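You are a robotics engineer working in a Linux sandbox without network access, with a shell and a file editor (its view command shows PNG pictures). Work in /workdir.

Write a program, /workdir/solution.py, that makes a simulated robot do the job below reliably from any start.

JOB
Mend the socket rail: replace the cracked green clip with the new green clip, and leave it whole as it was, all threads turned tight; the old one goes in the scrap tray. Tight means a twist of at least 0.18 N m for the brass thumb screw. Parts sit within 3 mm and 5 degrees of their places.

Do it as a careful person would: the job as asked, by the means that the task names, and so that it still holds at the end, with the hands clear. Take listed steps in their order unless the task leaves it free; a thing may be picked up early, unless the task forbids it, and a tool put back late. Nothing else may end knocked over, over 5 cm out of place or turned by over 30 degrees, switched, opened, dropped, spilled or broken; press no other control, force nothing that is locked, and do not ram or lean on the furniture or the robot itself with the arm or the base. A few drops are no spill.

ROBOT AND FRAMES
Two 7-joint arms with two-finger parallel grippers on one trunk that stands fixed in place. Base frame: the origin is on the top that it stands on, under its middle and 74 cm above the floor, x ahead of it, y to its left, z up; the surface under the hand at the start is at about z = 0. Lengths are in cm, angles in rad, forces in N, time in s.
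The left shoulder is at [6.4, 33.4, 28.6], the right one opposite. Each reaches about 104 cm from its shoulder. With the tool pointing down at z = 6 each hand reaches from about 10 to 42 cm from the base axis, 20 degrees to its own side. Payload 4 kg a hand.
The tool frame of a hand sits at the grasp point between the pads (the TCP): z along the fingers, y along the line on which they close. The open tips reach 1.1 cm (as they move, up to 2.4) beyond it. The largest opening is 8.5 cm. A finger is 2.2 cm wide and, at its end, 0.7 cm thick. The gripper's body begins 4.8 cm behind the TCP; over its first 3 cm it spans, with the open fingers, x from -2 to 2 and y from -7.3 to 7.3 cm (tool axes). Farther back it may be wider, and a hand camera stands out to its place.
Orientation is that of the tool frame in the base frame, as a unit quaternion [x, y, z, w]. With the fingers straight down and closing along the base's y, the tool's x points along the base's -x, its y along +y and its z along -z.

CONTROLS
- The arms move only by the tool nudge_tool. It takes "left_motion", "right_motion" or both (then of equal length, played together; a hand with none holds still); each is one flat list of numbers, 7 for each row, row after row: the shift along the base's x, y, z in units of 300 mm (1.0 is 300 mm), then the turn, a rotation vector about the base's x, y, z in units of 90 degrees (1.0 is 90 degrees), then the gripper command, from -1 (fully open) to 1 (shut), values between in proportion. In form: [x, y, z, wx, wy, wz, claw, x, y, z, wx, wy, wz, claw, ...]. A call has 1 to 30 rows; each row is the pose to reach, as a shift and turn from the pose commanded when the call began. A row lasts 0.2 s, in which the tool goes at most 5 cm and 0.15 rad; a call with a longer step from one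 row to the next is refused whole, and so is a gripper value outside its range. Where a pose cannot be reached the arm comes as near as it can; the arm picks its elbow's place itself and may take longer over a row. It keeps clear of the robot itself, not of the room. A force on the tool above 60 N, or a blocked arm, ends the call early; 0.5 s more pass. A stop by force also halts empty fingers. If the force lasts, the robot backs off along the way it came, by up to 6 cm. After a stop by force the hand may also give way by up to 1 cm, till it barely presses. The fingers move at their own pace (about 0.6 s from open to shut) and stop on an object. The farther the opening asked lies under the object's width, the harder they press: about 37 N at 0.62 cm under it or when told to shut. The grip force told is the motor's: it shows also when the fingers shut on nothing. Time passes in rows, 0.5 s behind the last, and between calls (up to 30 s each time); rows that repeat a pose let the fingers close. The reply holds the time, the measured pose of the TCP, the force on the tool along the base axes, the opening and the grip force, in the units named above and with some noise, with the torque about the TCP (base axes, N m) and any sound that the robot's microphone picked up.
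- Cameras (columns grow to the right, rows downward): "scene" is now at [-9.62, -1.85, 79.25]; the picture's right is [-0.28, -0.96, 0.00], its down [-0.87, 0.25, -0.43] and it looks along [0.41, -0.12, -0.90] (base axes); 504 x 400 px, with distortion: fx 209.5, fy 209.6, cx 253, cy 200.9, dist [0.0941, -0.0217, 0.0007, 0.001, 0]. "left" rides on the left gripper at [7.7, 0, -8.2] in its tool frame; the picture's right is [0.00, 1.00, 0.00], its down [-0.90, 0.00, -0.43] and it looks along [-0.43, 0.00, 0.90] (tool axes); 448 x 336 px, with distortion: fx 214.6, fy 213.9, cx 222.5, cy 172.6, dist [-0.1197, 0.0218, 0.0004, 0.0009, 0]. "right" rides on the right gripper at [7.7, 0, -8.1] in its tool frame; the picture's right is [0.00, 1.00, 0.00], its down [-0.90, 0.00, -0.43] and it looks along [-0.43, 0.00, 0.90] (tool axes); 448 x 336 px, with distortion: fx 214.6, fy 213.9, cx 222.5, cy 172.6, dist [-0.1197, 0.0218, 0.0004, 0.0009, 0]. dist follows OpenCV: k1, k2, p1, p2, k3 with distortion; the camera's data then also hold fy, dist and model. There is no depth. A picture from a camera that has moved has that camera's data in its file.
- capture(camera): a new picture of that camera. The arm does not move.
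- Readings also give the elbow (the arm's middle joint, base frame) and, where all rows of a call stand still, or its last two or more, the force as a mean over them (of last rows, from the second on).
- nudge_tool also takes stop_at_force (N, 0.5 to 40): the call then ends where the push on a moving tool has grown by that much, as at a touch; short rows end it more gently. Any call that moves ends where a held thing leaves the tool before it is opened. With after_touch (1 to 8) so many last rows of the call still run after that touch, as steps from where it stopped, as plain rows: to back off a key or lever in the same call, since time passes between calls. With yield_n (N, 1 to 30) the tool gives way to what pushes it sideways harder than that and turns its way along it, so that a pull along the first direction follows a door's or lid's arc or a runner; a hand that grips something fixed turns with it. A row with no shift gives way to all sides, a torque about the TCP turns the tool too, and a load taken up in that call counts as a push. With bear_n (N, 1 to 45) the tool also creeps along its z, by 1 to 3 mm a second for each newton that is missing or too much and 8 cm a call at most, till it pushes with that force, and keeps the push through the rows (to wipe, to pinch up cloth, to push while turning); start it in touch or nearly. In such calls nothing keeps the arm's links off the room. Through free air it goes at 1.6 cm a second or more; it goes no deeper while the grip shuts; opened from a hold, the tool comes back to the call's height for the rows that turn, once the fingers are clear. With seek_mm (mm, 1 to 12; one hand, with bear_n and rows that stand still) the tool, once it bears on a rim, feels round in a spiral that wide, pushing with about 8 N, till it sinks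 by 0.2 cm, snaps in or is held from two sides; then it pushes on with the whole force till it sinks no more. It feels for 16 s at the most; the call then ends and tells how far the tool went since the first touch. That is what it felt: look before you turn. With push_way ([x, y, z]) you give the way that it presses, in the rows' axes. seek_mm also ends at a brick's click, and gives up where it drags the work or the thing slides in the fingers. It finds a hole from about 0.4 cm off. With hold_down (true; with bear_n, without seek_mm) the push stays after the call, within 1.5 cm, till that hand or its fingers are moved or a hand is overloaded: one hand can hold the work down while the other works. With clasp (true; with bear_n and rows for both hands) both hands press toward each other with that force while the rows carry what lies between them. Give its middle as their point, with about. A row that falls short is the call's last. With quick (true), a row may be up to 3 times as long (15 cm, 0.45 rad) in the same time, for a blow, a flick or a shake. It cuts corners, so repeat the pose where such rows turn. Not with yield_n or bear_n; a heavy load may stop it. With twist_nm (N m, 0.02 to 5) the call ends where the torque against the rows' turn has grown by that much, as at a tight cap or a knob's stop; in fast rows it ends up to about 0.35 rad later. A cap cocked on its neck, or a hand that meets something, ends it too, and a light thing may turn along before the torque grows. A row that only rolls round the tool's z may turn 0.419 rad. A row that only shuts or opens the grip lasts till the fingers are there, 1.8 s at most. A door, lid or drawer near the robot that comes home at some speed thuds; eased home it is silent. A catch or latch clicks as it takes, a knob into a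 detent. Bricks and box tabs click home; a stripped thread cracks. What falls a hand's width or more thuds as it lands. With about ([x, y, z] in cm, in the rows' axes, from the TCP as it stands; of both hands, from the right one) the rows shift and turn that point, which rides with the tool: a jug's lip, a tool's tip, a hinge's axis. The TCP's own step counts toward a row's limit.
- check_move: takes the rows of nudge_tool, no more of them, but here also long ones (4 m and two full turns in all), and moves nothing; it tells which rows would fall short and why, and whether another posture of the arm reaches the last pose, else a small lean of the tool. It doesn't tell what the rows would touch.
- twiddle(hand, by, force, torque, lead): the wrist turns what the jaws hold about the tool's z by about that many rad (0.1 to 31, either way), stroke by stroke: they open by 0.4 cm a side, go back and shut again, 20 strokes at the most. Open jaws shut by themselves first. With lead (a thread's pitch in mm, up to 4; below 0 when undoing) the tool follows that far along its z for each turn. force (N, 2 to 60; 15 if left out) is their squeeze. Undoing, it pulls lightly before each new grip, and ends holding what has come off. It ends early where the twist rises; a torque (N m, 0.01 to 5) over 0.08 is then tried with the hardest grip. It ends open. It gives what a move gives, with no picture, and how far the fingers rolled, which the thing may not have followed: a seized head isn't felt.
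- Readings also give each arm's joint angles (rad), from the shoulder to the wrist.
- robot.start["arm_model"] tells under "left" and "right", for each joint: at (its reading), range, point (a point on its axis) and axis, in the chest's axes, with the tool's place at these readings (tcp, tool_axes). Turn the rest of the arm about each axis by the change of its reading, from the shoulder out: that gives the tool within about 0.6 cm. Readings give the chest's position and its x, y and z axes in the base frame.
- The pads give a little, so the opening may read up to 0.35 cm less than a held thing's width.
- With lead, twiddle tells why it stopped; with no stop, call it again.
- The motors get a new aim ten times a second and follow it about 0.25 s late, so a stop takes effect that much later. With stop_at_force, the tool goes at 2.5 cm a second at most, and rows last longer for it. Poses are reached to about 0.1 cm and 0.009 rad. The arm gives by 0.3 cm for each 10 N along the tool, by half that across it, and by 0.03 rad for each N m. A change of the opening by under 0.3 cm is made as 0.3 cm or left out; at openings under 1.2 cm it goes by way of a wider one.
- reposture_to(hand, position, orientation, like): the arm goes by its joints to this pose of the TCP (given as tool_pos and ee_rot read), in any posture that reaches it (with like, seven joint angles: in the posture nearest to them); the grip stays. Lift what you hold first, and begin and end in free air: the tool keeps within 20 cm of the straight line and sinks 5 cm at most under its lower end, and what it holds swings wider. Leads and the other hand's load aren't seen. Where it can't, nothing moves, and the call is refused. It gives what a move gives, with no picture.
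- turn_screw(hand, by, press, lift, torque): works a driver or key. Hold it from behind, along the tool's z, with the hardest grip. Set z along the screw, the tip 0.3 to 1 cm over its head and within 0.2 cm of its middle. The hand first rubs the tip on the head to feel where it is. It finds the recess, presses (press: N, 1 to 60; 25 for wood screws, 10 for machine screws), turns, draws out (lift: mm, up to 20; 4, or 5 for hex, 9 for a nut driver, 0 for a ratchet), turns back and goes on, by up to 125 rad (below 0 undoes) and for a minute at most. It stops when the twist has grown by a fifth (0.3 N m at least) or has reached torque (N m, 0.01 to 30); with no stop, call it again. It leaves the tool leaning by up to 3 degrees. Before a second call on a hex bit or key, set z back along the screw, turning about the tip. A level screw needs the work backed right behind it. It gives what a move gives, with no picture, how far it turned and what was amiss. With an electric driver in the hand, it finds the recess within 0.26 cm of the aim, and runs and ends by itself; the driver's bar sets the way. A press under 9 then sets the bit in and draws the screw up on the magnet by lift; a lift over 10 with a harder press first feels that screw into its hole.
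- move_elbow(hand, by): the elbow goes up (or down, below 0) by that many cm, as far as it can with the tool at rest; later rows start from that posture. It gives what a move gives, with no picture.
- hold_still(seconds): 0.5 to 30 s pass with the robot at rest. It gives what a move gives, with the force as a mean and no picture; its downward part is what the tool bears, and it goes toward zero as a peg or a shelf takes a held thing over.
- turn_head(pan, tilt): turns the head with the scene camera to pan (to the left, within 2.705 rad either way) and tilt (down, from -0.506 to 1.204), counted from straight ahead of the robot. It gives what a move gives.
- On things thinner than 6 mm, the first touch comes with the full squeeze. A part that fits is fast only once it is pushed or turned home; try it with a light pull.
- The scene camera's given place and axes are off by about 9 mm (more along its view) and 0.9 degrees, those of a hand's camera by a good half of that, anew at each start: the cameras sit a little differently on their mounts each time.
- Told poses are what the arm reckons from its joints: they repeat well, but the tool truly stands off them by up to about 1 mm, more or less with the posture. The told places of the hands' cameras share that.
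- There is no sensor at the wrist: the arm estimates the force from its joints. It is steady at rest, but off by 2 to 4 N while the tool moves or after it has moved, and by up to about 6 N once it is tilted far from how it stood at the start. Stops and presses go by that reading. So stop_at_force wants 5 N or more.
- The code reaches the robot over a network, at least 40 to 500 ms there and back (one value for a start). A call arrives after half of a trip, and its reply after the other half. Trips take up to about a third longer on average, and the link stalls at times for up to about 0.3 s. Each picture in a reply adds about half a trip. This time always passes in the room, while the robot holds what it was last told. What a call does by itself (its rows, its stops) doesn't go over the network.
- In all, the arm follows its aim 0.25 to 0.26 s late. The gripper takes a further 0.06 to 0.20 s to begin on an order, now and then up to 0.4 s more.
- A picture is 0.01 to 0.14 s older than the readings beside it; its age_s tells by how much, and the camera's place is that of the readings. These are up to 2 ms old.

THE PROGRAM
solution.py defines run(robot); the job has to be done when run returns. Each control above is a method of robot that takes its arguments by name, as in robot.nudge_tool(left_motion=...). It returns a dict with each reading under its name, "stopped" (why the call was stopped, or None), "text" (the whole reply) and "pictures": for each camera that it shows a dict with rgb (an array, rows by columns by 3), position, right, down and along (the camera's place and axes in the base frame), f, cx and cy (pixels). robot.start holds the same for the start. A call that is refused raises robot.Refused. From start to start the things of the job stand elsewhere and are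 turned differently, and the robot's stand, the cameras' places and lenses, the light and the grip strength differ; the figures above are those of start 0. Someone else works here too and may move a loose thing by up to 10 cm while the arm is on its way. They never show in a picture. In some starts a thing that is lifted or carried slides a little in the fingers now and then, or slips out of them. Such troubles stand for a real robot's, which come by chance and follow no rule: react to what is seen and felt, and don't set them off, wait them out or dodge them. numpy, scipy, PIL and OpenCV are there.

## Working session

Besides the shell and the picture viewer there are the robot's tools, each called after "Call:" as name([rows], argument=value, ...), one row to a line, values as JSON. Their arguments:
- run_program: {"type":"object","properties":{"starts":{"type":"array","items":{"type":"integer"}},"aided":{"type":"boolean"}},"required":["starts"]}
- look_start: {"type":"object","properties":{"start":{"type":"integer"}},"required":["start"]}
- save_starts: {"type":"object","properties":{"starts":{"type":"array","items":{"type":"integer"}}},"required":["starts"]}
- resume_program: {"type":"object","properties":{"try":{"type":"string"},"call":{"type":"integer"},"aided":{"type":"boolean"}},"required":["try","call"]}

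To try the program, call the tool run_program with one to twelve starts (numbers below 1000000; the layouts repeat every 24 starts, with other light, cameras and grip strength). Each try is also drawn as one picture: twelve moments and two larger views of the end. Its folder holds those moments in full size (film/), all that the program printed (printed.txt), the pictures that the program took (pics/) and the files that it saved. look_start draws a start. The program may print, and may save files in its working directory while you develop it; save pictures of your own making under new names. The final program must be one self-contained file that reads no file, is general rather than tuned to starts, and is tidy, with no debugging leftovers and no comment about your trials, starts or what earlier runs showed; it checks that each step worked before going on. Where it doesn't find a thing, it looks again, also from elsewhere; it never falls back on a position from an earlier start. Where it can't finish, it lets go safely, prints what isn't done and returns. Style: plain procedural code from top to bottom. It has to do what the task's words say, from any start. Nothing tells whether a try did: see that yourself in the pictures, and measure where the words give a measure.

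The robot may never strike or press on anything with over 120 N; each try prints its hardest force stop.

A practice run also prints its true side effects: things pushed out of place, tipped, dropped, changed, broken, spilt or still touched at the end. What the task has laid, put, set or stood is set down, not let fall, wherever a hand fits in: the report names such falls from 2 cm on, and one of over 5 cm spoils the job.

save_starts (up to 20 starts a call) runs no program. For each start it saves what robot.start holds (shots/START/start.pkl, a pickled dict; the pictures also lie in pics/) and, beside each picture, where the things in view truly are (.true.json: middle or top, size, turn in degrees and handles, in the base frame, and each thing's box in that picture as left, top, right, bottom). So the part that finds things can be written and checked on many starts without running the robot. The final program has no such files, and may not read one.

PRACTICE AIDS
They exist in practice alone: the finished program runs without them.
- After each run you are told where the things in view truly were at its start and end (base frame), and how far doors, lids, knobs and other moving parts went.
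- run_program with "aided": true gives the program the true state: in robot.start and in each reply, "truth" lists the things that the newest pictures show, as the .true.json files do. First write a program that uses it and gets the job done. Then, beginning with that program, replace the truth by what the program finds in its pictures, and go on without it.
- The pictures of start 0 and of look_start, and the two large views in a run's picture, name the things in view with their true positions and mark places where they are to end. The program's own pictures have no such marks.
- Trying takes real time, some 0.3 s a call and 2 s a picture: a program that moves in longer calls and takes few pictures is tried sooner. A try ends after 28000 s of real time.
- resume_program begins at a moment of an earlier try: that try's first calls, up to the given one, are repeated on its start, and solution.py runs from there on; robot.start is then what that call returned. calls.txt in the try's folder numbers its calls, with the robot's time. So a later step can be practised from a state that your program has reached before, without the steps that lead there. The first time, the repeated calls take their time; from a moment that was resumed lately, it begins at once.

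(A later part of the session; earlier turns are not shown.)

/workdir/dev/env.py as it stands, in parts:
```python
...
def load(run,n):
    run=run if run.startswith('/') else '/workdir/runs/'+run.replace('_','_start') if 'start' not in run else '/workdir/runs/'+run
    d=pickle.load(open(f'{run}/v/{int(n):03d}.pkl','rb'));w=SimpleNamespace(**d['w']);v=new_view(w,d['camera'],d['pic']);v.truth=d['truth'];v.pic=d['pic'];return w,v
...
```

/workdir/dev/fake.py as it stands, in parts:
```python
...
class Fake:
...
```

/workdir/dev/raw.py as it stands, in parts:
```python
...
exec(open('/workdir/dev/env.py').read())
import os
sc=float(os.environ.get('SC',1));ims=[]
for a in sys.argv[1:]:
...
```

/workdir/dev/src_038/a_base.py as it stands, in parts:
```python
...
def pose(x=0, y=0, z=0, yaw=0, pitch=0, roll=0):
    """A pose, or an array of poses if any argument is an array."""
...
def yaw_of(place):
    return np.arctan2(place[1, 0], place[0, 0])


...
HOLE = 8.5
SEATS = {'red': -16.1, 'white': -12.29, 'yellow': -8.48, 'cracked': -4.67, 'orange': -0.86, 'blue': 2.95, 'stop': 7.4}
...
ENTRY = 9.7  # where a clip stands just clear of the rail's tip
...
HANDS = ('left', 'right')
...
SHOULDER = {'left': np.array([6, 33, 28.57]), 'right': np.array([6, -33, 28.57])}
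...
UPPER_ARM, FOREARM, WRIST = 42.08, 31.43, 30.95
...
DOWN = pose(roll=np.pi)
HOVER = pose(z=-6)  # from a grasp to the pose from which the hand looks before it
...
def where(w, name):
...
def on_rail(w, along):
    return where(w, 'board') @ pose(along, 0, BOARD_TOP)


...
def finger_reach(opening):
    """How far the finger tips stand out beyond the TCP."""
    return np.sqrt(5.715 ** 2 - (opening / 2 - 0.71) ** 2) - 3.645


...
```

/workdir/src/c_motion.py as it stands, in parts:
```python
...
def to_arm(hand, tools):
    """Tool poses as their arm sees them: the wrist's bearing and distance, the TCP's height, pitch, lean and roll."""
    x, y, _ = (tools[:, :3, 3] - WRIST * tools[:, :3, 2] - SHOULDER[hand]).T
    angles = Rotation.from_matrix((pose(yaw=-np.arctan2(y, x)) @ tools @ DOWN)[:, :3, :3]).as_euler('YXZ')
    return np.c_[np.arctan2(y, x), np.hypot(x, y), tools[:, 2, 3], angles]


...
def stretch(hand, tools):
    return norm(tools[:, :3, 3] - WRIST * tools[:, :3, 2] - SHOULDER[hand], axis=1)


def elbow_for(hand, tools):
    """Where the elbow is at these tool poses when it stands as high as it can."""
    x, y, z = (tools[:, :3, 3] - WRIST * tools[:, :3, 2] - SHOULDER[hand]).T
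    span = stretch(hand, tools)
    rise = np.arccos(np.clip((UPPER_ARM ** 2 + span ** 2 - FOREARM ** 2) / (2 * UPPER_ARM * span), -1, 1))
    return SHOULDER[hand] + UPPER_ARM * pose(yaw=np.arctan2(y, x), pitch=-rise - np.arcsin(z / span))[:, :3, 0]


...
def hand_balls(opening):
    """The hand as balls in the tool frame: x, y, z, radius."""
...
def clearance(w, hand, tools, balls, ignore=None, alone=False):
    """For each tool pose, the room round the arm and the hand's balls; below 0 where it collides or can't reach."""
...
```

```bash
cd /workdir && cat src/d_handle.py
```

```text
# ---------------------------------------------------------------- keeping track of things

def over(w, name, place, margin=0):
    return name in w.on and all(abs(inv(where(w, name)) @ place)[:2, 3] < SHAPES[name][0].half[:2] + margin)


def ground(w, name, place):
    """What a loose part rests on at this place."""
    for clip in ('cracked', 'new') if name == 'green socket' else ():
        if norm((where(w, clip) - place)[:2, 3]) < 0.8 and lean_of(place) < 0.5:
            return clip
    return 'board' if over(w, 'board', place) else 'tray' if over(w, 'tray', place) else 'table'


def landmark(w, name):
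    """What to look at in order to find a thing: for a socket on a clip, that clip."""
    return w.on[name] if w.on[name] in CLIPS else name


def resting(w, place, on):
    return pose(*place[:2, 3], where(w, on)[2, 3] + TOPS[on], yaw_of(place))


def vacant(w, name, place):
    """Whether a thing could be at this place; two clips, or a clip and the end stop, cannot share one."""
    blocks = {*CLIPS, 'stop'}
    return name not in blocks or all(apart(where(w, other), place)[0] > 3 for other in blocks & set(w.on) - {name})


def candidates(w, view, name, around, spread):
    """Rough poses within `spread` of `around` at which a thing may be, each with what it would rest on."""
    for level in (0, BOARD_TOP) if name in PARTS else [around[2, 3]]:
        best = spot(w, view, name, pose(*around[:2, 3], level, yaw_of(around)), spread)
        for turn in () if best is None else (0, np.pi / 2) if name in PARTS else [0]:
            guess = best @ pose(yaw=turn)
            if guess[:3, 0] @ around[:3, 0] < 0 and name != 'leaflet':
                guess = guess @ pose(yaw=np.pi)
            on = ground(w, name, guess) if name in PARTS else None
            yield resting(w, guess, on) if on else guess, on


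def see(w, view, name, spread=0):
    """Update where a thing is from a view: close to where it was, or else within `spread`. False if it isn't seen."""
    around, on = where(w, name if name in w.on else 'board'), None
    place, support = fit(w, view, name, around) if name in w.on else (None, 0)
    if spread and support < (0.65 if name == 'cracked' else 0.8):
        to_beat = support + 0.1
        for guess, below in candidates(w, view, name, around, spread):
            found, match = fit(w, view, name, fit(w, view, name, guess, 0.8)[0])
            merit = match - 0.08 * abs(found[:3, 1] @ around[:3, 0])
            if merit > to_beat and vacant(w, name, found):
                place, support, on, to_beat = found, match, below, merit
    if support < (0.4 if name in ('leaflet', 'cracked', 'tray') else 0.55):
        return False
    note(w, name, place, on)
    return True


def pin(w, view, mark):
    """A dark hole is a sharper landmark than an outline: if it shows well, shift what carries it to fit it."""
    place, support = fit(w, view, mark, where(w, mark))
    if support > 0.75:
        note(w, w.on[mark], pose(*(place - where(w, mark))[:3, 3]) @ where(w, w.on[mark]))


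def look(w, hand, name):
    """Look with a hand's camera for a thing, and for the board if that is close by. False if the thing isn't seen."""
    view = capture(w, hand)
    if over(w, 'board', where(w, hand), 10) and see(w, view, 'board'):
        pin(w, view, 'hole')
    elif rides(w, name, 'board'):
        return False
    if name == 'board' or toppled(w, name):
        return True
    seen = see(w, view, name, 0 if engaged(w, name) or name == 'tray' else 14)
    if seen and w.on['green socket'] == name and not engaged(w, name):
        pin(w, view, 'green socket')
    return seen


def search(w, name):
    """Look for a thing from more and more places until a hand's camera has seen it from close by; gives that view."""
    last = where(w, name if name in w.on else 'board')[:2, 3]
    behind_arms = [top[:2] * 1.45 for top in SHOULDER.values()]
    ring = [last + 22 * np.array([np.cos(angle), np.sin(angle)]) for angle in np.arange(6) * np.pi / 3]
    points = [last] * (name in w.on) + sorted(behind_arms, key=lambda point: norm(point - last))[:1] + ring
    for skip, point in product((0, 5), points):
        hand = visit(w, point, 20, skip=skip)
        if not any(see(w, capture(w, camera), name, 70) for camera in (hand, 'scene') if camera):
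            continue
        hand = visit(w, where(w, name)[:2, 3], 12 if name in CLIPS else 18, skip=skip)
        if hand:
            view = capture(w, hand)
            if name != 'board' and rides(w, name, 'board'):
                see(w, view, 'board')
            if see(w, view, name, 12):
                return view
    raise RuntimeError(f'the {TITLES[name]} is nowhere to be seen')


def views_round(w, point):
    """Slanting views of a point from several sides."""
    views = []
    for _ in range(4):
        shun = [point + (0, 0, 20)] + [view.eye[:3, 3] for view in views]
        views.append(capture(w, visit(w, point, 12, shun=shun) or 'scene'))
    return views


def socket_on_stud(w, views):
    """Whether the green socket stands on a clip. The new clip is found afresh, as the socket may have struck it."""
    if not toppled(w, 'new'):
        see(w, max(views, key=lambda view: fit(w, view, 'new', where(w, 'new'))[1]), 'new', 5)
    for clip, view in product(('new', 'cracked'), views):
        if not toppled(w, clip):
            seated = imagine(w, 'green socket', clip, pose(z=CLIP_TOP))
            place = where(seated, 'green socket')
            found, support = fit(seated, view, 'green socket', place)
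            if support > 0.75 and apart(found, place)[0] < 0.6:
                note(w, 'green socket', place, clip)
                return True
    return False


def recover(w, name):
    """Find a part that has fallen, however it lies; the socket may have come off its clip."""
    for _ in range(4):
        last = where(w, name)
        views = views_round(w, last[:3, 3])
        if name == 'green socket' and socket_on_stud(w, views):
            return
        note(w, name, last, 'table')
        place, score = lie_of(w, views, name)
        if name == 'green socket':  # it is round, so its y may as well be level
            place = place @ pose(yaw=np.arctan2(place[2, 1], place[2, 0]))
        if score > 0.012:
            note(w, name, place, ground(w, name, place))
            if not toppled(w, name):
                note(w, name, resting(w, place, w.on[name]))
            if apart(place, last)[0] < 7:
                break
    else:
        raise RuntimeError(f'the {TITLES[name]} has fallen and is nowhere to be seen')
    if name == 'new' and w.on['green socket'] != 'cracked':
        recover(w, 'green socket')


# ---------------------------------------------------------------- handling things

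def lying_grasps(w, name, half):
    """Ways to hold a toppled part from any side that is up, with the tips past its middle; a socket also endwise."""
    place = where(w, name)
    axes, depth = ((0, 1, 2), 1.0) if name == 'green socket' else ((0, 1), 0.3)
    axis, side, pitch, shift = grid(axes, (0, np.pi), np.arange(42) * 0.15, (-0.7, 0, 0.7)).T
    across = pose(0, 0, half[2], yaw=(axis == 0) * np.pi / 2, roll=(axis == 2) * np.pi / 2)
    tools, widths = place @ across @ pose(yaw=side, pitch=pitch) @ pose(shift, 0, depth), 2 * half[axis.astype(int)]
    tilt, skew = lean_of(tools @ DOWN), abs(tools[:, 2, 1])
    tools[:, 2, 3] = np.maximum(tools[:, 2, 3], TOPS[w.on[name]] + 0.3 + 1.1 * np.sin(tilt))
    tools = inv(place) @ tools @ pose(z=-finger_reach(widths))
    usable = (tilt < 1.1) & (skew < 0.45)
    return tools[usable], widths[usable], (tilt + 4 * skew + 5 * abs(shift))[usable]


def grasps(w, name):
    """Ways to hold a thing: tool poses in its frame, its width between the fingers, and how awkward each way is."""
    half = np.max([solid.half for solid in SHAPES[name]], 0)
    if toppled(w, name):
        return lying_grasps(w, name, half)
    if name == 'screw':
        yaws, pitches, tips = np.arange(12) * np.pi / 6, [0], 2.8
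    elif name == 'green socket':
        yaws, pitches, tips = np.arange(8) * np.pi / 4, (0, 0.2, 0.4), 1.5
    else:
        yaws, pitches, tips = np.arange(4) * np.pi / 2, np.arange(-4, 6) * 0.15, 0.55
    yaw, pitch = grid(yaws, pitches).T
    widths = 2 * np.where(abs(np.cos(yaw)) > 0.7, half[1], half[0])
    height = tips + 0.6 * np.cos(pitch) + 0.8 * abs(np.sin(pitch))
    tools = pose(0, 0, height, yaw, -pitch) @ DOWN @ pose(z=0.6 - finger_reach(widths))
    return tools, widths, 3 * abs(pitch) + (pitch < 0) + (widths > 2 * half[1]) * (6 if name == 'stop' else 1)


def effort(w, name, places):
    """How awkward it is to hold a thing at each of the places: hands x grasps x places, infinite where impossible."""
    tools, widths, awkward = grasps(w, name)
    spins = pose(yaw=np.arange(0, 2 * np.pi, 0.4 if name == 'screw' else 7))
    costs = np.full((2, len(tools), len(places)), np.inf)
    for (h, hand), width in product(enumerate(HANDS), set(widths)):
        at = (np.asarray(places)[None] @ tools[widths == width, None]).reshape(-1, 4, 4)
        balls, span = np.vstack(hand_balls(width + SLACK) @ spins), stretch(hand, at)
        fingers, body = (np.minimum(*(clearance(w, hand, each, balls[part], name, True) for each in (at, at @ HOVER)))
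                         for part in (balls[:, 3] < 1, balls[:, 3] >= 1))
        cost = np.maximum([5 * (0.3 - fingers), 1.5 - body, (30 - span) / 8, (span - 70) / 6], 0).sum(0)
        costs[h, widths == width] = np.where(np.minimum(fingers, body) < 0, np.inf, cost).reshape(-1, len(places))
    return costs + awkward[:, None] / 2


def free_places(w, name, point):
    """Places on the table round a point, in line with the board, that leave room for a thing and the fingers."""
    board = where(w, 'board')
    places = board @ pose(*grid(np.arange(-45, 46, 3), np.r_[-44.7:-8:3, 8.7:30:3]).T)
    feet = [corners(w, each) for each in ('board', 'tray', 'leaflet', 'new')] + [solid.corners for solid in TRUNK]
    feet = np.vstack(feet)
    sides = ConvexHull(feet[feet[:, 2] < 0.5, :2]).equations
    on_table = (places[:, :2, 3] @ sides[:, :2].T + sides[:, 2]).max(1) < 0
    places = places[on_table & (room_around(w, places[:, :3, 3] + (0, 0, 1), TRUNK, name) > 4.4)]
    distance = norm(places[:, :2, 3] - point[:2], axis=1)
    return places[np.argsort(distance)[:50]], np.sort(distance)[:50]


def can_carry(w, hand, name, grasp, width, goal):
    start, end = (above(w, name, place) @ grasp for place in (where(w, name), goal))
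    return route(imagine(w, name, hand, inv(grasp)), hand, start, end, width) is not None


def above(w, name, place):
    """Where a carried thing is just clear of a place."""
    return pose(z=1.1 + HANGS.get(name, 0) + 2.6 * (ground(w, name, place) == 'tray')) @ place


def approach(w, name, goals, extra=0.0, sliding=False):
    """Put open fingers round a thing, in a grasp that also suits one of the goals (all of them, for sliding).

    Gives the grip: its hand, grasp and width, the goal's number, and how the thing rests. None if no grasp serves.
    """
    tools, widths, _ = grasps(w, name)
    setbacks, only_hidden = np.zeros((2, len(tools), 1)), False
    if sliding:
        setbacks[:, widths > widths.min()] = np.inf
    for _ in range(14):
        place, mark = where(w, name), landmark(w, name)
        costs = effort(w, name, np.r_[[place], goals()])
        there = costs[..., 1:].max(2, keepdims=True) if sliding else costs[..., 1:] + extra
        costs = costs[..., :1] + there + setbacks + [way_to(w, hand, place @ tools)[:, None] for hand in HANDS]
        h, g, goal = np.unravel_index(costs.argmin(), costs.shape)
        if costs[h, g, goal] == np.inf:
            return None
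        hand, grasp = HANDS[h], tools[g]
        park(w, OTHER[hand])
        if name != 'screw' and not sliding and not can_carry(w, hand, name, grasp, widths[g], goals()[goal]):
            setbacks[h, g] += 3
        elif not travel(w, hand, place @ grasp @ HOVER, widths[g] + SLACK):
            setbacks[h, g] += 10
        elif not look(w, hand, mark) and not only_hidden:
            setbacks[h, g] += 1
            search(w, 'board')
            if not engaged(w, mark):
                search(w, mark)
            only_hidden = near(where(w, name), place, 0.8, 0.15)
        elif near(where(w, name), place, 0.8, 0.15):
            target = where(w, name) @ grasp
            if glide(w, hand, target @ HOVER) and glide(w, hand, target, 0.5, stop_at_force=9):
                return SimpleNamespace(name=name, hand=hand, grasp=grasp, width=widths[g], goal=goal,
                                       on=w.on[name], toppled=toppled(w, name))
            setbacks[h, near(tools, grasp, 3, 0.1 if w.told['stopped'] else 0.35)] += 2
            glide(w, hand, target @ HOVER)
    raise RuntimeError(f'the fingers do not get round the {TITLES[name]}')


def settle(w, hand, target):
    """Take out what is left of the tool's error."""
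    return near(where(w, hand), target, 0.08, 0.01) or glide(w, hand, target)


def holding(w, grip):
    misfit = abs(w.told[grip.hand + '_gripper_width'] - grip.width)
    return misfit < (0.6 if grip.toppled else 0.35) and w.told[grip.hand + '_grip_force'] > 8


def take(w, name, goals, extra=0.0, sliding=False):
    """Grip a thing as approach() chooses. Gives the grip, or None."""
    for _ in range(4):
        grip = approach(w, name, goals, extra, sliding)
        if grip is None:
            return None
        set_jaws(w, grip.hand, grip.width - SQUEEZE)
        if holding(w, grip):
            note(w, name, where(w, grip.hand) @ inv(grip.grasp), grip.hand)
            return grip
        withdraw(w, grip.hand, max(grip.width, w.told[grip.hand + '_gripper_width']))
        if grip.toppled:
            recover(w, name)
            return None
        see(w, search(w, 'board'), landmark(w, name), 20)
    raise RuntimeError(f'the {TITLES[name]} cannot be gripped')


def withdraw(w, hand, width):
    set_jaws(w, hand, min(width + SLACK, WIDE_OPEN))
    glide(w, hand, where(w, hand) @ HOVER, 1.5)


def release(w, grip, on):
    """Let go of a thing that now rests on `on`, and back off."""
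    note(w, grip.name, resting(w, where(w, grip.name), on), on)
    if grip.name == 'stop':
        note(w, 'screw', where(w, 'stop') @ SCREW_IN_STOP)
    withdraw(w, grip.hand, grip.width)


def lower(w, grip, place):
    """Lower the held thing until it rests on a place; a socket feels about for its stud. False if it stays high."""
    shifts, leeway = [(0, 0)], 1.2
    if grip.name == 'green socket':
        shifts, leeway = [(0, 0), (0.35, 0), (-0.35, 0), (0, 0.35), (0, -0.35), (0.7, 0), (-0.7, 0)], 0.8
    for x, y in shifts:
        aim = place @ pose(*apply(pose(yaw=yaw_of(grip.grasp)), [(x, y, 0)])[0])
        settle(w, grip.hand, above(w, grip.name, aim) @ grip.grasp)
        glide(w, grip.hand, aim @ grip.grasp, 0.25, stop_at_force=7)
        if near(where(w, grip.name), aim, leeway, 0.05):
            return True
        glide(w, grip.hand, above(w, grip.name, aim) @ grip.grasp, 0.5)
    return False


def set_down(w, grip, on, goal):
    """Carry the held thing to its goal on `on` and let go. Failing that, put it back, or find it if it has fallen."""
    hand, name, origin = grip.hand, grip.name, where(w, grip.name)

    def bring_over(place):
        return holding(w, grip) and travel(w, hand, above(w, name, place) @ grip.grasp) and holding(w, grip)

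    glide(w, hand, above(w, name, origin) @ grip.grasp, 0.5)
    if name == 'stop':
        note(w, 'screw', where(w, 'stop') @ SCREW_IN_STOP @ pose(z=-HANGS['stop']))
    for _ in range(3):
        place = goal()
        if bring_over(place) and (on == 'table' or look(w, hand, on)) and near(goal(), place, 0.8, 0.15):
            if lower(w, grip, goal()) and holding(w, grip):
                release(w, grip, on)
                if grip.toppled or not look(w, hand, landmark(w, name)):
                    recover(w, name)
                return w.on[name] == on and not toppled(w, name)
    if bring_over(origin) and lower(w, grip, origin):
        release(w, grip, grip.on)
        search(w, 'board' if on == 'table' else on)
    elif holding(w, grip):
        raise RuntimeError(f'the {TITLES[name]} cannot be set down')
    else:
        release(w, grip, ground(w, name, where(w, name)))
    recover(w, name)
    return False


def stopovers(w, name, goals, extra):
    """Places on the table where a thing can be gripped anew, and their costs; a toppled one is turned up for them."""
    places, distance = free_places(w, name, (where(w, name) + goals[0])[:3, 3] / 2)
    upright = imagine(w, name, 'table', places[0])
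    onward = (effort(upright, name, goals) + extra).min(2, keepdims=True)
    costs = (effort(upright, name, places) + onward).min((0, 1)) + distance / 20
    if not toppled(w, name):
        return places, costs
    up = where(w, name)[2]
    k, lean, yaw = grid(np.argsort(costs)[:20:2], (0, 0.4, 0.8, np.pi / 2), np.arange(8) * np.pi / 4).T
    poses = places[k.astype(int)] @ pose(yaw=yaw, pitch=-lean) @ pose(yaw=-np.arctan2(up[1], up[0]))
    poses[:, 2, 3] -= np.hstack(clouds_of(name, poses))[..., 2].min(1)
    return poses, costs[k.astype(int)] + 8 * np.sqrt(lean)


def carry(w, name, on, goals, extra=0.0):
    """Lift a thing and set it down on `on` at the handiest of the goals, by way of the table if need be."""
    for _ in range(10):
        support, targets = on, goals
        grip = None if toppled(w, name) else take(w, name, goals, extra)
        if grip is None:
            places, costs = stopovers(w, name, goals(), extra)
            support, targets = 'table', lambda: places
            grip = take(w, name, targets, costs)
        if grip is None:
            continue
        arrived = set_down(w, grip, support, lambda: targets()[grip.goal])
        if (arrived and targets is goals) or w.on[name] == on == 'tray':
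            return grip.hand
    raise RuntimeError(f'the {TITLES[name]} cannot be brought to its place')


def slide(w, name, along):
    """Slide a clip along the rail's line, and check that the board has not simply come along."""
    for _ in range(4):
        grip = take(w, name, lambda: on_rail(w, np.linspace(along_rail(w, name), along, 6)), sliding=True)
        if grip is None:
            break
        start, end = on_rail(w, np.array([along_rail(w, name), along])) @ grip.grasp
        follow(w, grip.hand, np.r_[line(where(w, grip.hand), start, 0.3), line(start, end, 0.5)], stop_at_force=12)
        left_at = resting(w, where(w, name), 'board')
        release(w, grip, 'board')
        if not look(w, grip.hand, name):
            search(w, 'board')
            note(w, name, left_at)
        if near(where(w, name), on_rail(w, along), 0.4, 0.1):
            return
    raise RuntimeError(f'the {TITLES[name]} does not slide to its place')
```

```bash
cd /workdir && cat dev/feas.py; cat > dev/why.py <<'E'
import sys,pickle,glob
sys.path.insert(0,'/workdir')
exec(''.join(open(f).read() for f in sorted(glob.glob('/workdir/src/[a-e]_*.py'))))
np.set_printoptions(precision=1,suppress=True,linewidth=200)
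v=pickle.load(open(sys.argv[1],'rb')); w=SimpleNamespace(**v['w']); name=sys.argv[2]
place=where(w,name); print(place[:3,3], np.degrees(yaw_of(place)))
for hand in HANDS:
  for yaw in (0,np.pi):
    for pitch in np.arange(-7,8)*0.15:
        height = .55 + 0.6*np.cos(pitch)+0.8*abs(np.sin(pitch))
        g=pose(0,0,height,yaw,-pitch)@DOWN@pose(z=0.6-finger_reach(3.4))
        tools=np.array([place@g,place@g@HOVER,on_rail(w,ENTRY)@g])
        shoulder, span = SHOULDER[hand], stretch(hand, tools)
        bearing, _, _, _, lean, roll = to_arm(hand, tools).T
        wrist, elbow = tools[:, :3, 3] - WRIST * tools[:, :3, 2], elbow_for(hand, tools)
        ea = np.sum((elbow - shoulder) * pose(yaw=bearing)[:, :3, 0], 1)
        b=hand_balls(4.7)
        print(hand[0],int(np.degrees(yaw)),int(np.degrees(pitch)),'span',span,'ea',ea-1,'roll',30*(2.85-abs(roll)-abs(lean)),'wr',np.sum((wrist-elbow)*tools[:,:3,2],1)+12,'fing',clearance(w,hand,tools,b[b[:,3]<1],name,True),'body',clearance(w,hand,tools,b[b[:,3]>=1],name,True))
E
python dev/why.py runs/046_start115/v/026.pkl cracked | awk '!/^l 180/' | cut -c1-220
```

```text
exec(open('/workdir/dev/env.py').read())
for a in sys.argv[1:]:
    run,n,name=a.split(':');n=int(n)
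    wv=[load(run,k) for k in range(n-3,n+1)];w=wv[-1][0];P,s=lie_of(w,[v for _,v in wv],name)
    if name=='green socket':P=P@pose(yaw=np.arctan2(P[2,1],P[2,0]))
    note(w,name,P,ground(w,name,P));t0=time.time()
    places,costs=stopovers(w,name,[on_rail(w,12.6 if name=='stop' else ENTRY)@pose(z=1.6*(name=='green socket'))],0.)
    E=effort(w,name,np.r_[[P],places]);T=E[...,:1]+E[...,1:]+costs;h,g,k=np.unravel_index(T.argmin(),T.shape)
    print(a,E.shape,'pickable',np.isfinite(E[...,0]).sum(1),'best %.1f'%T.min(),HANDS[h],'lean',np.degrees(lean_of(places[k])).round(),'awk %.1f'%grasps(w,name)[2][g],'%.0fs'%(time.time()-t0))
[ 18.8 -29.8   2.2] -40.67858989339751
l 0 -60 span [ 88.3  92.8 101.4] ea [40.9 41.  40.9] roll [66.3 67.3 69. ] wr [-21.5 -26.2 -32.7] fing [-46.3 -59.6 -85.4] body [-46.3 -59.6 -85.4]
l 0 -51 span [85.6 89.7 98.6] ea [41.  41.1 41. ] roll [65.1 66.2 68.1] wr [-16.8 -21.2 -26.9] fing [-38.2 -50.4 -77.1] body [-38.2 -50.4 -77.1]
l 0 -42 span [82.6 86.3 95.5] ea [41.1 41.1 41.1] roll [64.3 65.3 67.4] wr [-11.9 -16.  -20.7] fing [-29.1 -40.1 -67.7] body [-29.1 -40.1 -67.7]
l 0 -34 span [79.3 82.5 92.1] ea [41.1 40.9 41.1] roll [63.8 64.7 67.1] wr [ -7.  -10.7 -14.3] fing [-19.2 -28.8 -57.5] body [-19.2 -28.8 -57.5]
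l 0 -25 span [75.8 78.5 88.4] ea [41.  40.8 41. ] roll [63.7 64.4 67.1] wr [-2.2 -5.6 -8. ] fing [ -8.6 -16.8 -46.4] body [ -8.6 -16.8 -46.4]
l 0 -17 span [72.1 74.2 84.4] ea [39.8 40.6 41. ] roll [63.9 64.4 67.4] wr [ 8.7 -0.7 -1.9] fing [  0.6  -4.  -34.6] body [  2.5  -4.  -34.6]
l 0 -8 span [68.3 69.9 80.4] ea [37.3 36.8 40.9] roll [64.6 64.8 68.1] wr [18.8 13.9  3.8] fing [  0.6   3.5 -22.5] body [  3.6   3.8 -22.5]
l 0 0 span [64.4 65.4 76.3] ea [35.1 33.6 40.9] roll [65.7 65.7 69.2] wr [26.4 22.9  8.8] fing [  0.7   2.8 -10.1] body [  1.5   1.6 -10.1]
l 0 8 span [60.7 61.  72.2] ea [33.3 30.8 39.7] roll [61.5 61.2 65.9] wr [32.3 29.7 19.9] fing [0.1 2.3 0.6] body [-0.3 -0.1  2.2]
l 0 17 span [57.1 56.7 68.2] ea [31.9 28.8 37.5] roll [57.1 56.3 62.5] wr [36.6 34.6 29.7] fing [-0.5  1.9  0.6] body [-1.  -0.7  3.8]
l 0 25 span [53.8 52.8 64.4] ea [31.2 27.7 36.1] roll [52.7 51.3 59.2] wr [39.  37.7 35.5] fing [0.3 1.7 0.6] body [-0.3 -1.5  1. ]
l 0 34 span [50.9 49.2 61.1] ea [31.2 27.6 35.3] roll [48.4 46.1 56.2] wr [39.6 38.7 38.7] fing [ 0.6  1.5 -1.4] body [-0.5 -1.5 -1.4]
l 0 42 span [48.6 46.4 58.2] ea [32.  28.6 35.3] roll [44.4 41.1 53.5] wr [38.2 37.5 39.5] fing [ 0.5  1.3 -2.2] body [-0.9 -0.3 -2.2]
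l 0 51 span [46.9 44.3 56. ] ea [33.4 30.6 35.8] roll [40.9 36.4 51.5] wr [35.2 34.5 38.1] fing [ 0.5 -1.9 -1.4] body [-1.  -1.9 -1.4]
l 0 60 span [46.1 43.3 54.6] ea [35.3 33.2 36.9] roll [38.6 32.7 50.4] wr [30.9 30.1 35. ] fing [-0.6 -4.5  0.4] body [-2.  -4.5  0.8]
r 0 -60 span [38.3 42.6 51.9] ea [34.5 33.1 36.3] roll [73.4 74.9 76.8] wr [26.1 20.3 14.3] fing [0.4 3.  0.4] body [-2.2 -2.5 -2. ]
r 0 -51 span [35.  39.2 48.7] ea [31.6 29.3 33.9] roll [72.1 73.7 76. ] wr [29.9 24.1 19.2] fing [0.5 3.7 0.5] body [-0.4 -1.7 -0.6]
r 0 -42 span [31.6 35.6 45.3] ea [28.3 24.9 31. ] roll [70.6 72.3 75.3] wr [33.5 27.7 24. ] fing [0.5 3.8 0.5] body [1.1 1.  0.3]
r 0 -34 span [28.1 31.9 41.7] ea [24.9 20.  27.9] roll [68.9 70.7 74.5] wr [36.8 31.1 28.8] fing [0.6 3.8 0.6] body [ 2.8  3.7 -0.1]
r 0 -25 span [24.6 28.2 37.9] ea [21.5 14.7 24.7] roll [67.  68.7 73.8] wr [39.6 34.2 33.3] fing [-0.1  3.8  0.6] body [-0.1  3.8  0.5]
r 0 -17 span [21.1 24.7 33.8] ea [18.5  9.2 21.7] roll [64.5 66.1 73.1] wr [41.8 36.9 37.3] fing [-10.5   0.3   0.6] body [-10.5   0.3   1.8]
r 0 -8 span [17.8 21.4 29.7] ea [16.5  4.  19. ] roll [61.3 62.4 72.4] wr [43.2 39.2 40.6] fing [-20.3  -9.6   0.6] body [-20.3  -9.6   2.7]
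r 0 0 span [15.  18.6 25.5] ea [16.6 -0.  17.2] roll [56.8 56.8 71.8] wr [43.1 41.  42.8] fing [-28.8 -17.9   0.7] body [-28.8 -17.9   2.7]
r 0 8 span [13.1 16.9 21.4] ea [19.  -1.4 16.7] roll [41.6 39.1 66.4] wr [41.5 41.2 43.3] fing [-34.5 -23.2  -9.6] body [-34.5 -23.2  -9.6]
r 0 17 span [12.5 16.3 17.5] ea [23.3  2.2 18.8] roll [23.9 19.5 58.8] wr [39.9 40.2 41.1] fing [-36.4 -24.9 -21.4] body [-36.4 -24.9 -21.4]
r 0 25 span [13.3 17.1 14. ] ea [26.5  9.3 25.3] roll [ 9.3  5.7 48.1] wr [40.2 39.  34.5] fing [-34.  -22.6 -31.7] body [-34.  -22.6 -31.7]
r 0 34 span [15.3 19.  11.6] ea [29.  16.7 35.9] roll [-0.3 -2.3 33.3] wr [40.8 37.9 22.5] fing [-27.9 -16.9 -39.1] body [-27.9 -16.9 -39.1]
r 0 42 span [18.1 21.7 10.9] ea [31.5 23.  41. ] roll [-6.3 -7.2 15.6] wr [40.3 36.4 15.1] fing [-19.6  -8.7 -41.2] body [-19.6  -8.7 -41.2]
r 0 51 span [21.3 24.9 12.3] ea [34.1 28.4 41. ] roll [-10.5 -10.4  -0.9] wr [39.  34.5 23.3] fing [-10.5 -10.4 -37. ] body [-10.5 -10.4 -37. ]
r 0 60 span [24.7 28.4 15.2] ea [36.4 32.8 41. ] roll [-13.6 -12.9 -12.7] wr [36.9 32.1 29.8] fing [-13.6 -12.9 -28.3] body [-13.6 -12.9 -28.3]
r 180 -60 span [24.7 28.4 15.2] ea [36.4 32.8 41. ] roll [65.3 69.  38. ] wr [36.9 32.1 29.8] fing [ -7.   -4.9 -28.3] body [ -7.   -4.9 -28.3]
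r 180 -51 span [21.3 24.9 12.3] ea [34.1 28.4 41. ] roll [62.  66.4 26.9] wr [39.  34.5 23.3] fing [ -9.9   0.2 -37. ] body [ -9.9   0.2 -37. ]
r 180 -42 span [18.1 21.7 10.9] ea [31.5 23.  41. ] roll [57.8 62.9 16.1] wr [40.3 36.4 15.1] fing [-19.6  -8.7 -41.2] body [-19.6  -8.7 -41.2]
r 180 -34 span [15.3 19.  11.6] ea [29.  16.7 35.9] roll [52.2 58.   9.6] wr [40.8 37.9 22.5] fing [-27.9 -16.9 -39.1] body [-27.9 -16.9 -39.1]
r 180 -25 span [13.3 17.1 14. ] ea [26.5  9.3 25.3] roll [44.5 50.7  7.1] wr [40.2 39.  34.5] fing [-34.  -22.6 -31.7] body [-34.  -22.6 -31.7]
r 180 -17 span [12.5 16.3 17.5] ea [23.3  2.2 18.8] roll [35.1 40.3  6.2] wr [39.9 40.2 41.1] fing [-36.4 -24.9 -21.4] body [-36.4 -24.9 -21.4]
r 180 -8 span [13.1 16.9 21.4] ea [19.  -1.4 16.7] roll [26.4 28.7  5.6] wr [41.5 41.2 43.3] fing [-34.5 -23.2  -9.6] body [-34.5 -23.2  -9.6]
r 180 0 span [15.  18.6 25.5] ea [16.6 -0.  17.2] roll [20. 20.  5.] wr [43.1 41.  42.8] fing [-28.8 -17.9   0.7] body [-28.8 -17.9   2.7]
r 180 8 span [17.8 21.4 29.7] ea [16.5  4.  19. ] roll [9.6 8.7 1. ] wr [43.2 39.2 40.6] fing [-20.3  -9.6   0.6] body [-20.3  -9.6   1. ]
r 180 17 span [21.1 24.7 33.8] ea [18.5  9.2 21.7] roll [ 2.8  1.8 -2.1] wr [41.8 36.9 37.3] fing [-10.5   0.3  -2.1] body [-10.5   0.3  -2.1]
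r 180 25 span [24.6 28.2 37.9] ea [21.5 14.7 24.7] roll [-1.9 -2.6 -4.6] wr [39.6 34.2 33.3] fing [-1.9 -2.6 -4.6] body [-1.9 -2.6 -4.6]
r 180 34 span [28.1 31.9 41.7] ea [24.9 20.  27.9] roll [-5.4 -5.8 -6.6] wr [36.8 31.1 28.8] fing [-5.4 -5.8 -6.6] body [-5.4 -5.8 -6.6]
r 180 42 span [31.6 35.6 45.3] ea [28.3 24.9 31. ] roll [-8.  -8.1 -8.3] wr [33.5 27.7 24. ] fing [-8.  -8.1 -8.3] body [-8.  -8.1 -8.3]
r 180 51 span [35.  39.2 48.7] ea [31.6 29.3 33.9] roll [-10.1 -10.   -9.8] wr [29.9 24.1 19.2] fing [-10.1 -10.   -9.8] body [-10.1 -10.   -9.8]
r 180 60 span [38.3 42.6 51.9] ea [34.5 33.1 36.3] roll [-11.9 -11.5 -11.1] wr [26.1 20.3 14.3] fing [-11.9 -11.5 -11.1] body [-11.9 -11.5 -11.1]
```

```bash
cd /workdir && cat dev/fake.py; nproc; cat lay.py | head -40
```

```text
# kinematic dry run of the planning, without pictures or physics
exec(open('/workdir/dev/env.py').read())
C=pickle.load(open('/workdir/dev/coarse.pkl','rb'));L=pickle.load(open('/workdir/dev/layouts.pkl','rb'))
class Fake:
    class Refused(Exception):pass
    def __init__(s,n):s.start=start_of(n);s.st=dict(s.start);s.st['stopped']=None;s.t=0
    def nudge_tool(s,**k):
        for h in HANDS:
            if h+'_motion' in k:
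                r=np.reshape(k[h+'_motion'],(-1,7));R=Rotation.from_rotvec(np.r_[[[0,0,0]],r[:,3:6]]*np.pi/2)
                assert len(r)<=30 and norm(np.diff(np.r_[[[0,0,0]],r[:,:3]],axis=0),axis=1).max()*30<=5 and (R[1:]*R[:-1].inv()).magnitude().max()<=.15 and abs(r[:,6]).max()<=1
                s.st[h+'_tool_pos']=s.st[h+'_tool_pos']+r[-1,:3]*30;s.st[h+'_ee_rot']=(R[-1]*Rotation.from_quat(s.st[h+'_ee_rot'])).as_quat()
                o=(1-r[-1,6])*4.25;s.st[h+'_gripper_width']=o+.9*(o<3);s.st[h+'_grip_force']=30*(o<3);s.t+=len(r)*.2+.8
                T=where(SimpleNamespace(told=s.st),h);W=T[:3,3]-WRIST*T[:3,2]-SHOULDER[h];d=norm(W);e=np.arcsin(W[2]/d)+np.arccos(min(1,(UPPER_ARM**2+d*d-FOREARM**2)/2/UPPER_ARM/d))
                s.st[h+'_elbow']=SHOULDER[h]+UPPER_ARM*np.r_[W[:2]/norm(W[:2])*np.cos(e),np.sin(e)]
        return dict(s.st)
    def twiddle(s,hand,by,**k):
        s.st[hand+'_gripper_width']=2.6 if by<0 else 3.4;s.st[hand+'_grip_force']=20*(by<0)
        if by<0:s.st[hand+'_tool_pos']=s.st[hand+'_tool_pos']+[0,0,.9]
        s.thr=getattr(s,'thr',0);d=max(min(by,31-s.thr),0);s.thr+=d;return dict(s.st,stopped='come off' if by<0 else 'torque' if d<by else None,**{'fingers rolled':d})
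    def capture(s,camera):return s.start
def capture(w,c):return SimpleNamespace(eye=np.eye(4),camera=c)
def calibrate(*a):return True
def tint(*a):return np.zeros((2,2))
def project(v,P):return P[...,:2]*0
def spot(w,v,n,around,spread):return TRUE[n]
def fit(w,v,n,g,*a,**k):return g,1
_take=take
def take(w,n,*a,**k):
    r=_take(w,n,*a,**k)
    if r is None:LOG.append(n[:3]+':NONE')
    else:
        G=inv(w.at[n]);LOG.append('%s:%s%d/%d'%(n[:3],r.hand[0].upper(),round(np.degrees(yaw_of(G))),round(np.degrees(np.arcsin(G[2,0])))))
    return r
_route=route
def route(w,h,a,b,balls):
    r=_route(w,h,a,b,balls)
    if r is None:LOG.append('NOROUTE-'+sys._getframe(2).f_code.co_name)
    elif riders(w,h) and sys._getframe(1).f_code.co_name=='travel':
        n=[k for k in w.on if w.on[k]==h][0];p=(inv(where(w,'board'))@b@w.at[n])[:2,3];LOG.append('(z%.0f>%.0f,%.0f)'%(r[:,2].max()-a[2,3]+where(w,n)[2,3],*p))
    return r
if __name__=='__main__':
  for s in map(int,sys.argv[1:]):
    l=L[s%24];rg=np.random.default_rng(s);TRUE=dict(board=pose(*l['c'],0,l['yaw']),new=pose(*l['clip'],0,l['clipyaw']));D=TRUE['board']@inv(C[s%24]['board']);TRUE['leaflet']=D@C[s%24]['leaflet'];TRUE['tray']=D@C[s%24].get('tray',pose(*l['tray'],0,-.8))
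    LOG=[];r=Fake(s%24);t=time.time();print(s,end=' ');run(r);print('   ',*LOG,'sim',round(r.t),'cpu',round(time.time()-t),flush=True)
2
import json,pickle,glob
for s in range(24):
    T={}
    for c in ['scene','left','right']:
        for t in json.load(open(f'shots/{s}/pics/000_{c}.true.json'))['things']: T[t['name']]=t
    d=pickle.load(open(f'shots/{s}/start.pkl','rb'))
    b=T['socket rail board']
    print(s,'board',b['centre'],b['size'],b['yaw'],'L',d['left_tool_pos'],'R',d['right_tool_pos'],'head',d['head pan, tilt'], 'chest',d['chest position'])
    import numpy as np
    a=np.radians(b['yaw']);u=np.array([np.cos(a),np.sin(a)]);v=np.array([-u[1],u[0]])
    o=[]
    for n,t in T.items():
        if n=='socket rail board':continue
        p=np.array(t['centre'][:2])-b['centre'][:2]
        if 'banded' in n: o.append(f"s{t['size'][0]}");continue
        o.append(f"{n.replace(' clip','')}({p@u:.1f},{p@v:.1f}"+(f",y{t['yaw']-b['yaw']:.0f} @{t['centre']}" if abs(p@v)>2 else '')+")")
    print('   ',' '.join(o))
```

```bash
cd /workdir && python - <<'E'
p='dev/fake.py'; s=open(p).read()
if 'SHAKE' not in s:
    s=s.replace("    LOG=[];r=Fake(s%24)","""    if s>=24:
        SHAKE=float(os.environ.get('SHAKE',1));B=TRUE['board'];M=B@pose(*rg.uniform(-SHAKE,SHAKE,2),0,rg.uniform(-.03,.03)*SHAKE)@inv(B);TRUE={k:M@v for k,v in TRUE.items()}
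    LOG=[];r=Fake(s%24)""").replace("C=pickle.load","import os\nC=pickle.load",1)
    open(p,'w').write(s)
E
cat > fs.sh <<'E'
# shaken layouts: fs.sh SHAKE first last
export OMP_NUM_THREADS=1 OPENBLAS_NUM_THREADS=1 SHAKE=$1; shift
python dev/fake.py $(echo "$@" | tr ' ' '\n' | awk 'NR%2') > /tmp/s1.txt 2>&1 & python dev/fake.py $(echo "$@" | tr ' ' '\n' | awk '!(NR%2)') > /tmp/s2.txt 2>&1; wait
cat /tmp/s1.txt /tmp/s2.txt | sed 's/Not done.*//' | paste - - | grep -v mended | awk '{print $1%24 ":", $0}' | cut -c1-420; cat /tmp/s1.txt /tmp/s2.txt | grep -c mended
E
timeout 570 bash fs.sh 3 $(seq 24 71)
```

```text
20: 44 Stopped because the thumb screw is out of reach. 	    scr:NONE sim 55 cpu 1
12: 60 Stopped because the thumb screw is out of reach. 	    scr:NONE sim 51 cpu 0
19: 43 Stopped because the thumb screw is out of reach. 	    scr:NONE sim 55 cpu 1
19: 67 Stopped because the thumb screw is out of reach. 	    scr:NONE sim 60 cpu 1
44
```

```bash
cd /workdir && python - <<'E'
exec(open('/workdir/dev/env.py').read())
L=pickle.load(open('/workdir/dev/layouts.pkl','rb'))
out=[]
for s in range(24):
    l=L[s];B=pose(*l['c'],0,l['yaw']);p=(B@pose(HOLE,0,6.45+WRIST))[:3,3];c=(B@pose(SEATS['cracked'],0,4.9+WRIST))[:3,3]
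    out.append((s,np.round(p[:2],1).tolist(),[round(float(norm(p-SHOULDER[h])),1) for h in HANDS],[round(float(norm(c-SHOULDER[h])),1) for h in HANDS],np.round(l['c'],1).tolist(),round(norm(l['c']),1),round(np.degrees(l['yaw'])),np.round(l['tray'],1).tolist()))
for o in sorted(out,key=lambda o:min(o[2])):print(*o)
d=pickle.load(open('shots/0/start.pkl','rb'));m=d['arm_model']['right'];print(m['range']);print(np.round(m['point'],2),m['at'])
E
```

```text
0 [22.3, -25.7] [61.5, 20.0] [48.3, 24.4] [19.7, -17.6] 26.4 -72 [39.2, -47.7]
4 [23.8, -25.2] [61.5, 21.4] [50.3, 20.2] [17.7, -19.3] 26.2 -44 [48.0, -54.7]
18 [21.5, 17.4] [23.7, 53.4] [23.4, 66.0] [25.6, 24.8] 35.6 -119 [16.1, -14.5]
19 [28.9, -38.4] [75.5, 25.1] [64.5, 15.2] [22.5, -32.8] 39.8 -41 [49.6, -55.9]
12 [29.8, -35.0] [72.6, 25.4] [59.4, 24.3] [27.7, -26.8] 38.5 -76 [48.9, -56.5]
8 [30.0, 31.3] [25.6, 69.2] [27.6, 81.4] [30.0, 39.8] 49.8 -90 [14.9, -11.5]
20 [29.8, -37.5] [74.9, 25.8] [63.8, 16.2] [23.4, -31.9] 39.6 -41 [48.9, -51.1]
5 [24.6, 16.9] [26.2, 54.0] [22.8, 66.7] [26.4, 25.2] 36.5 -102 [15.4, -13.4]
21 [31.8, -31.6] [70.1, 27.3] [59.9, 18.4] [24.6, -27.1] 36.6 -32 [44.5, -53.3]
14 [22.6, 12.3] [28.0, 49.0] [24.9, 61.8] [26.2, 20.0] 33.0 -115 [16.3, -11.1]
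13 [31.0, 22.6] [28.5, 61.7] [32.5, 74.5] [35.3, 30.0] 46.3 -120 [14.4, 10.1]
11 [32.5, -26.6] [65.8, 28.6] [52.6, 28.8] [28.9, -18.9] 34.5 -65 [42.8, -47.6]
6 [33.8, -32.8] [72.0, 29.2] [59.8, 22.2] [27.9, -26.7] 38.6 -46 [44.9, -56.8]
17 [35.8, -28.3] [68.7, 31.5] [61.0, 20.2] [27.6, -26.2] 38.1 -14 [48.8, -56.1]
16 [36.2, 28.1] [31.8, 68.7] [40.1, 81.2] [42.0, 34.3] 54.2 -133 [16.5, 17.3]
23 [36.9, -31.0] [71.6, 32.2] [58.7, 27.2] [31.8, -24.2] 40.0 -53 [50.1, -55.5]
22 [37.5, -30.1] [71.1, 32.8] [62.5, 21.5] [29.4, -27.5] 40.3 -18 [51.0, -55.2]
10 [38.2, -32.2] [73.3, 33.4] [62.8, 23.1] [30.8, -28.1] 41.7 -29 [49.1, -55.6]
2 [38.3, -34.2] [75.1, 33.5] [62.9, 25.1] [32.1, -28.4] 42.9 -43 [50.9, -54.6]
1 [38.5, -32.3] [73.5, 33.7] [60.5, 27.8] [33.3, -25.6] 42.0 -52 [48.4, -55.5]
9 [38.4, 27.4] [34.0, 69.1] [41.5, 81.8] [43.7, 34.0] 55.4 -129 [15.4, 16.7]
15 [22.1, 4.0] [34.3, 41.3] [25.1, 53.6] [23.3, 12.4] 26.4 -98 [16.7, -17.0]
3 [40.7, 23.3] [37.1, 66.8] [41.4, 79.6] [44.6, 30.9] 54.3 -117 [17.3, 19.3]
7 [43.2, -26.9] [71.1, 38.7] [61.8, 27.3] [35.0, -24.6] 42.8 -16 [48.6, -53.8]
[[-3.05433, 3.05433], [-2.19911, 2.19911], [-3.05433, 3.05433], [0.03491, 2.53073], [-3.05433, 3.05433], [-2.04204, 2.04204], [-3.05433, 3.05433]]
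[[  6.   -33.   -12.83]
 [  5.84 -33.51   0.  ]
 [ 15.38 -37.14  18.41]
 [ 25.5  -39.68  36.69]
 [ 40.24 -52.86  30.08]
 [ 47.54 -59.8   26.79]
 [ 47.56 -59.79  10.04]] [-0.30089, 0.50527, 0.44087, 1.43012, -0.21921, 1.25419, -2.38063]
```

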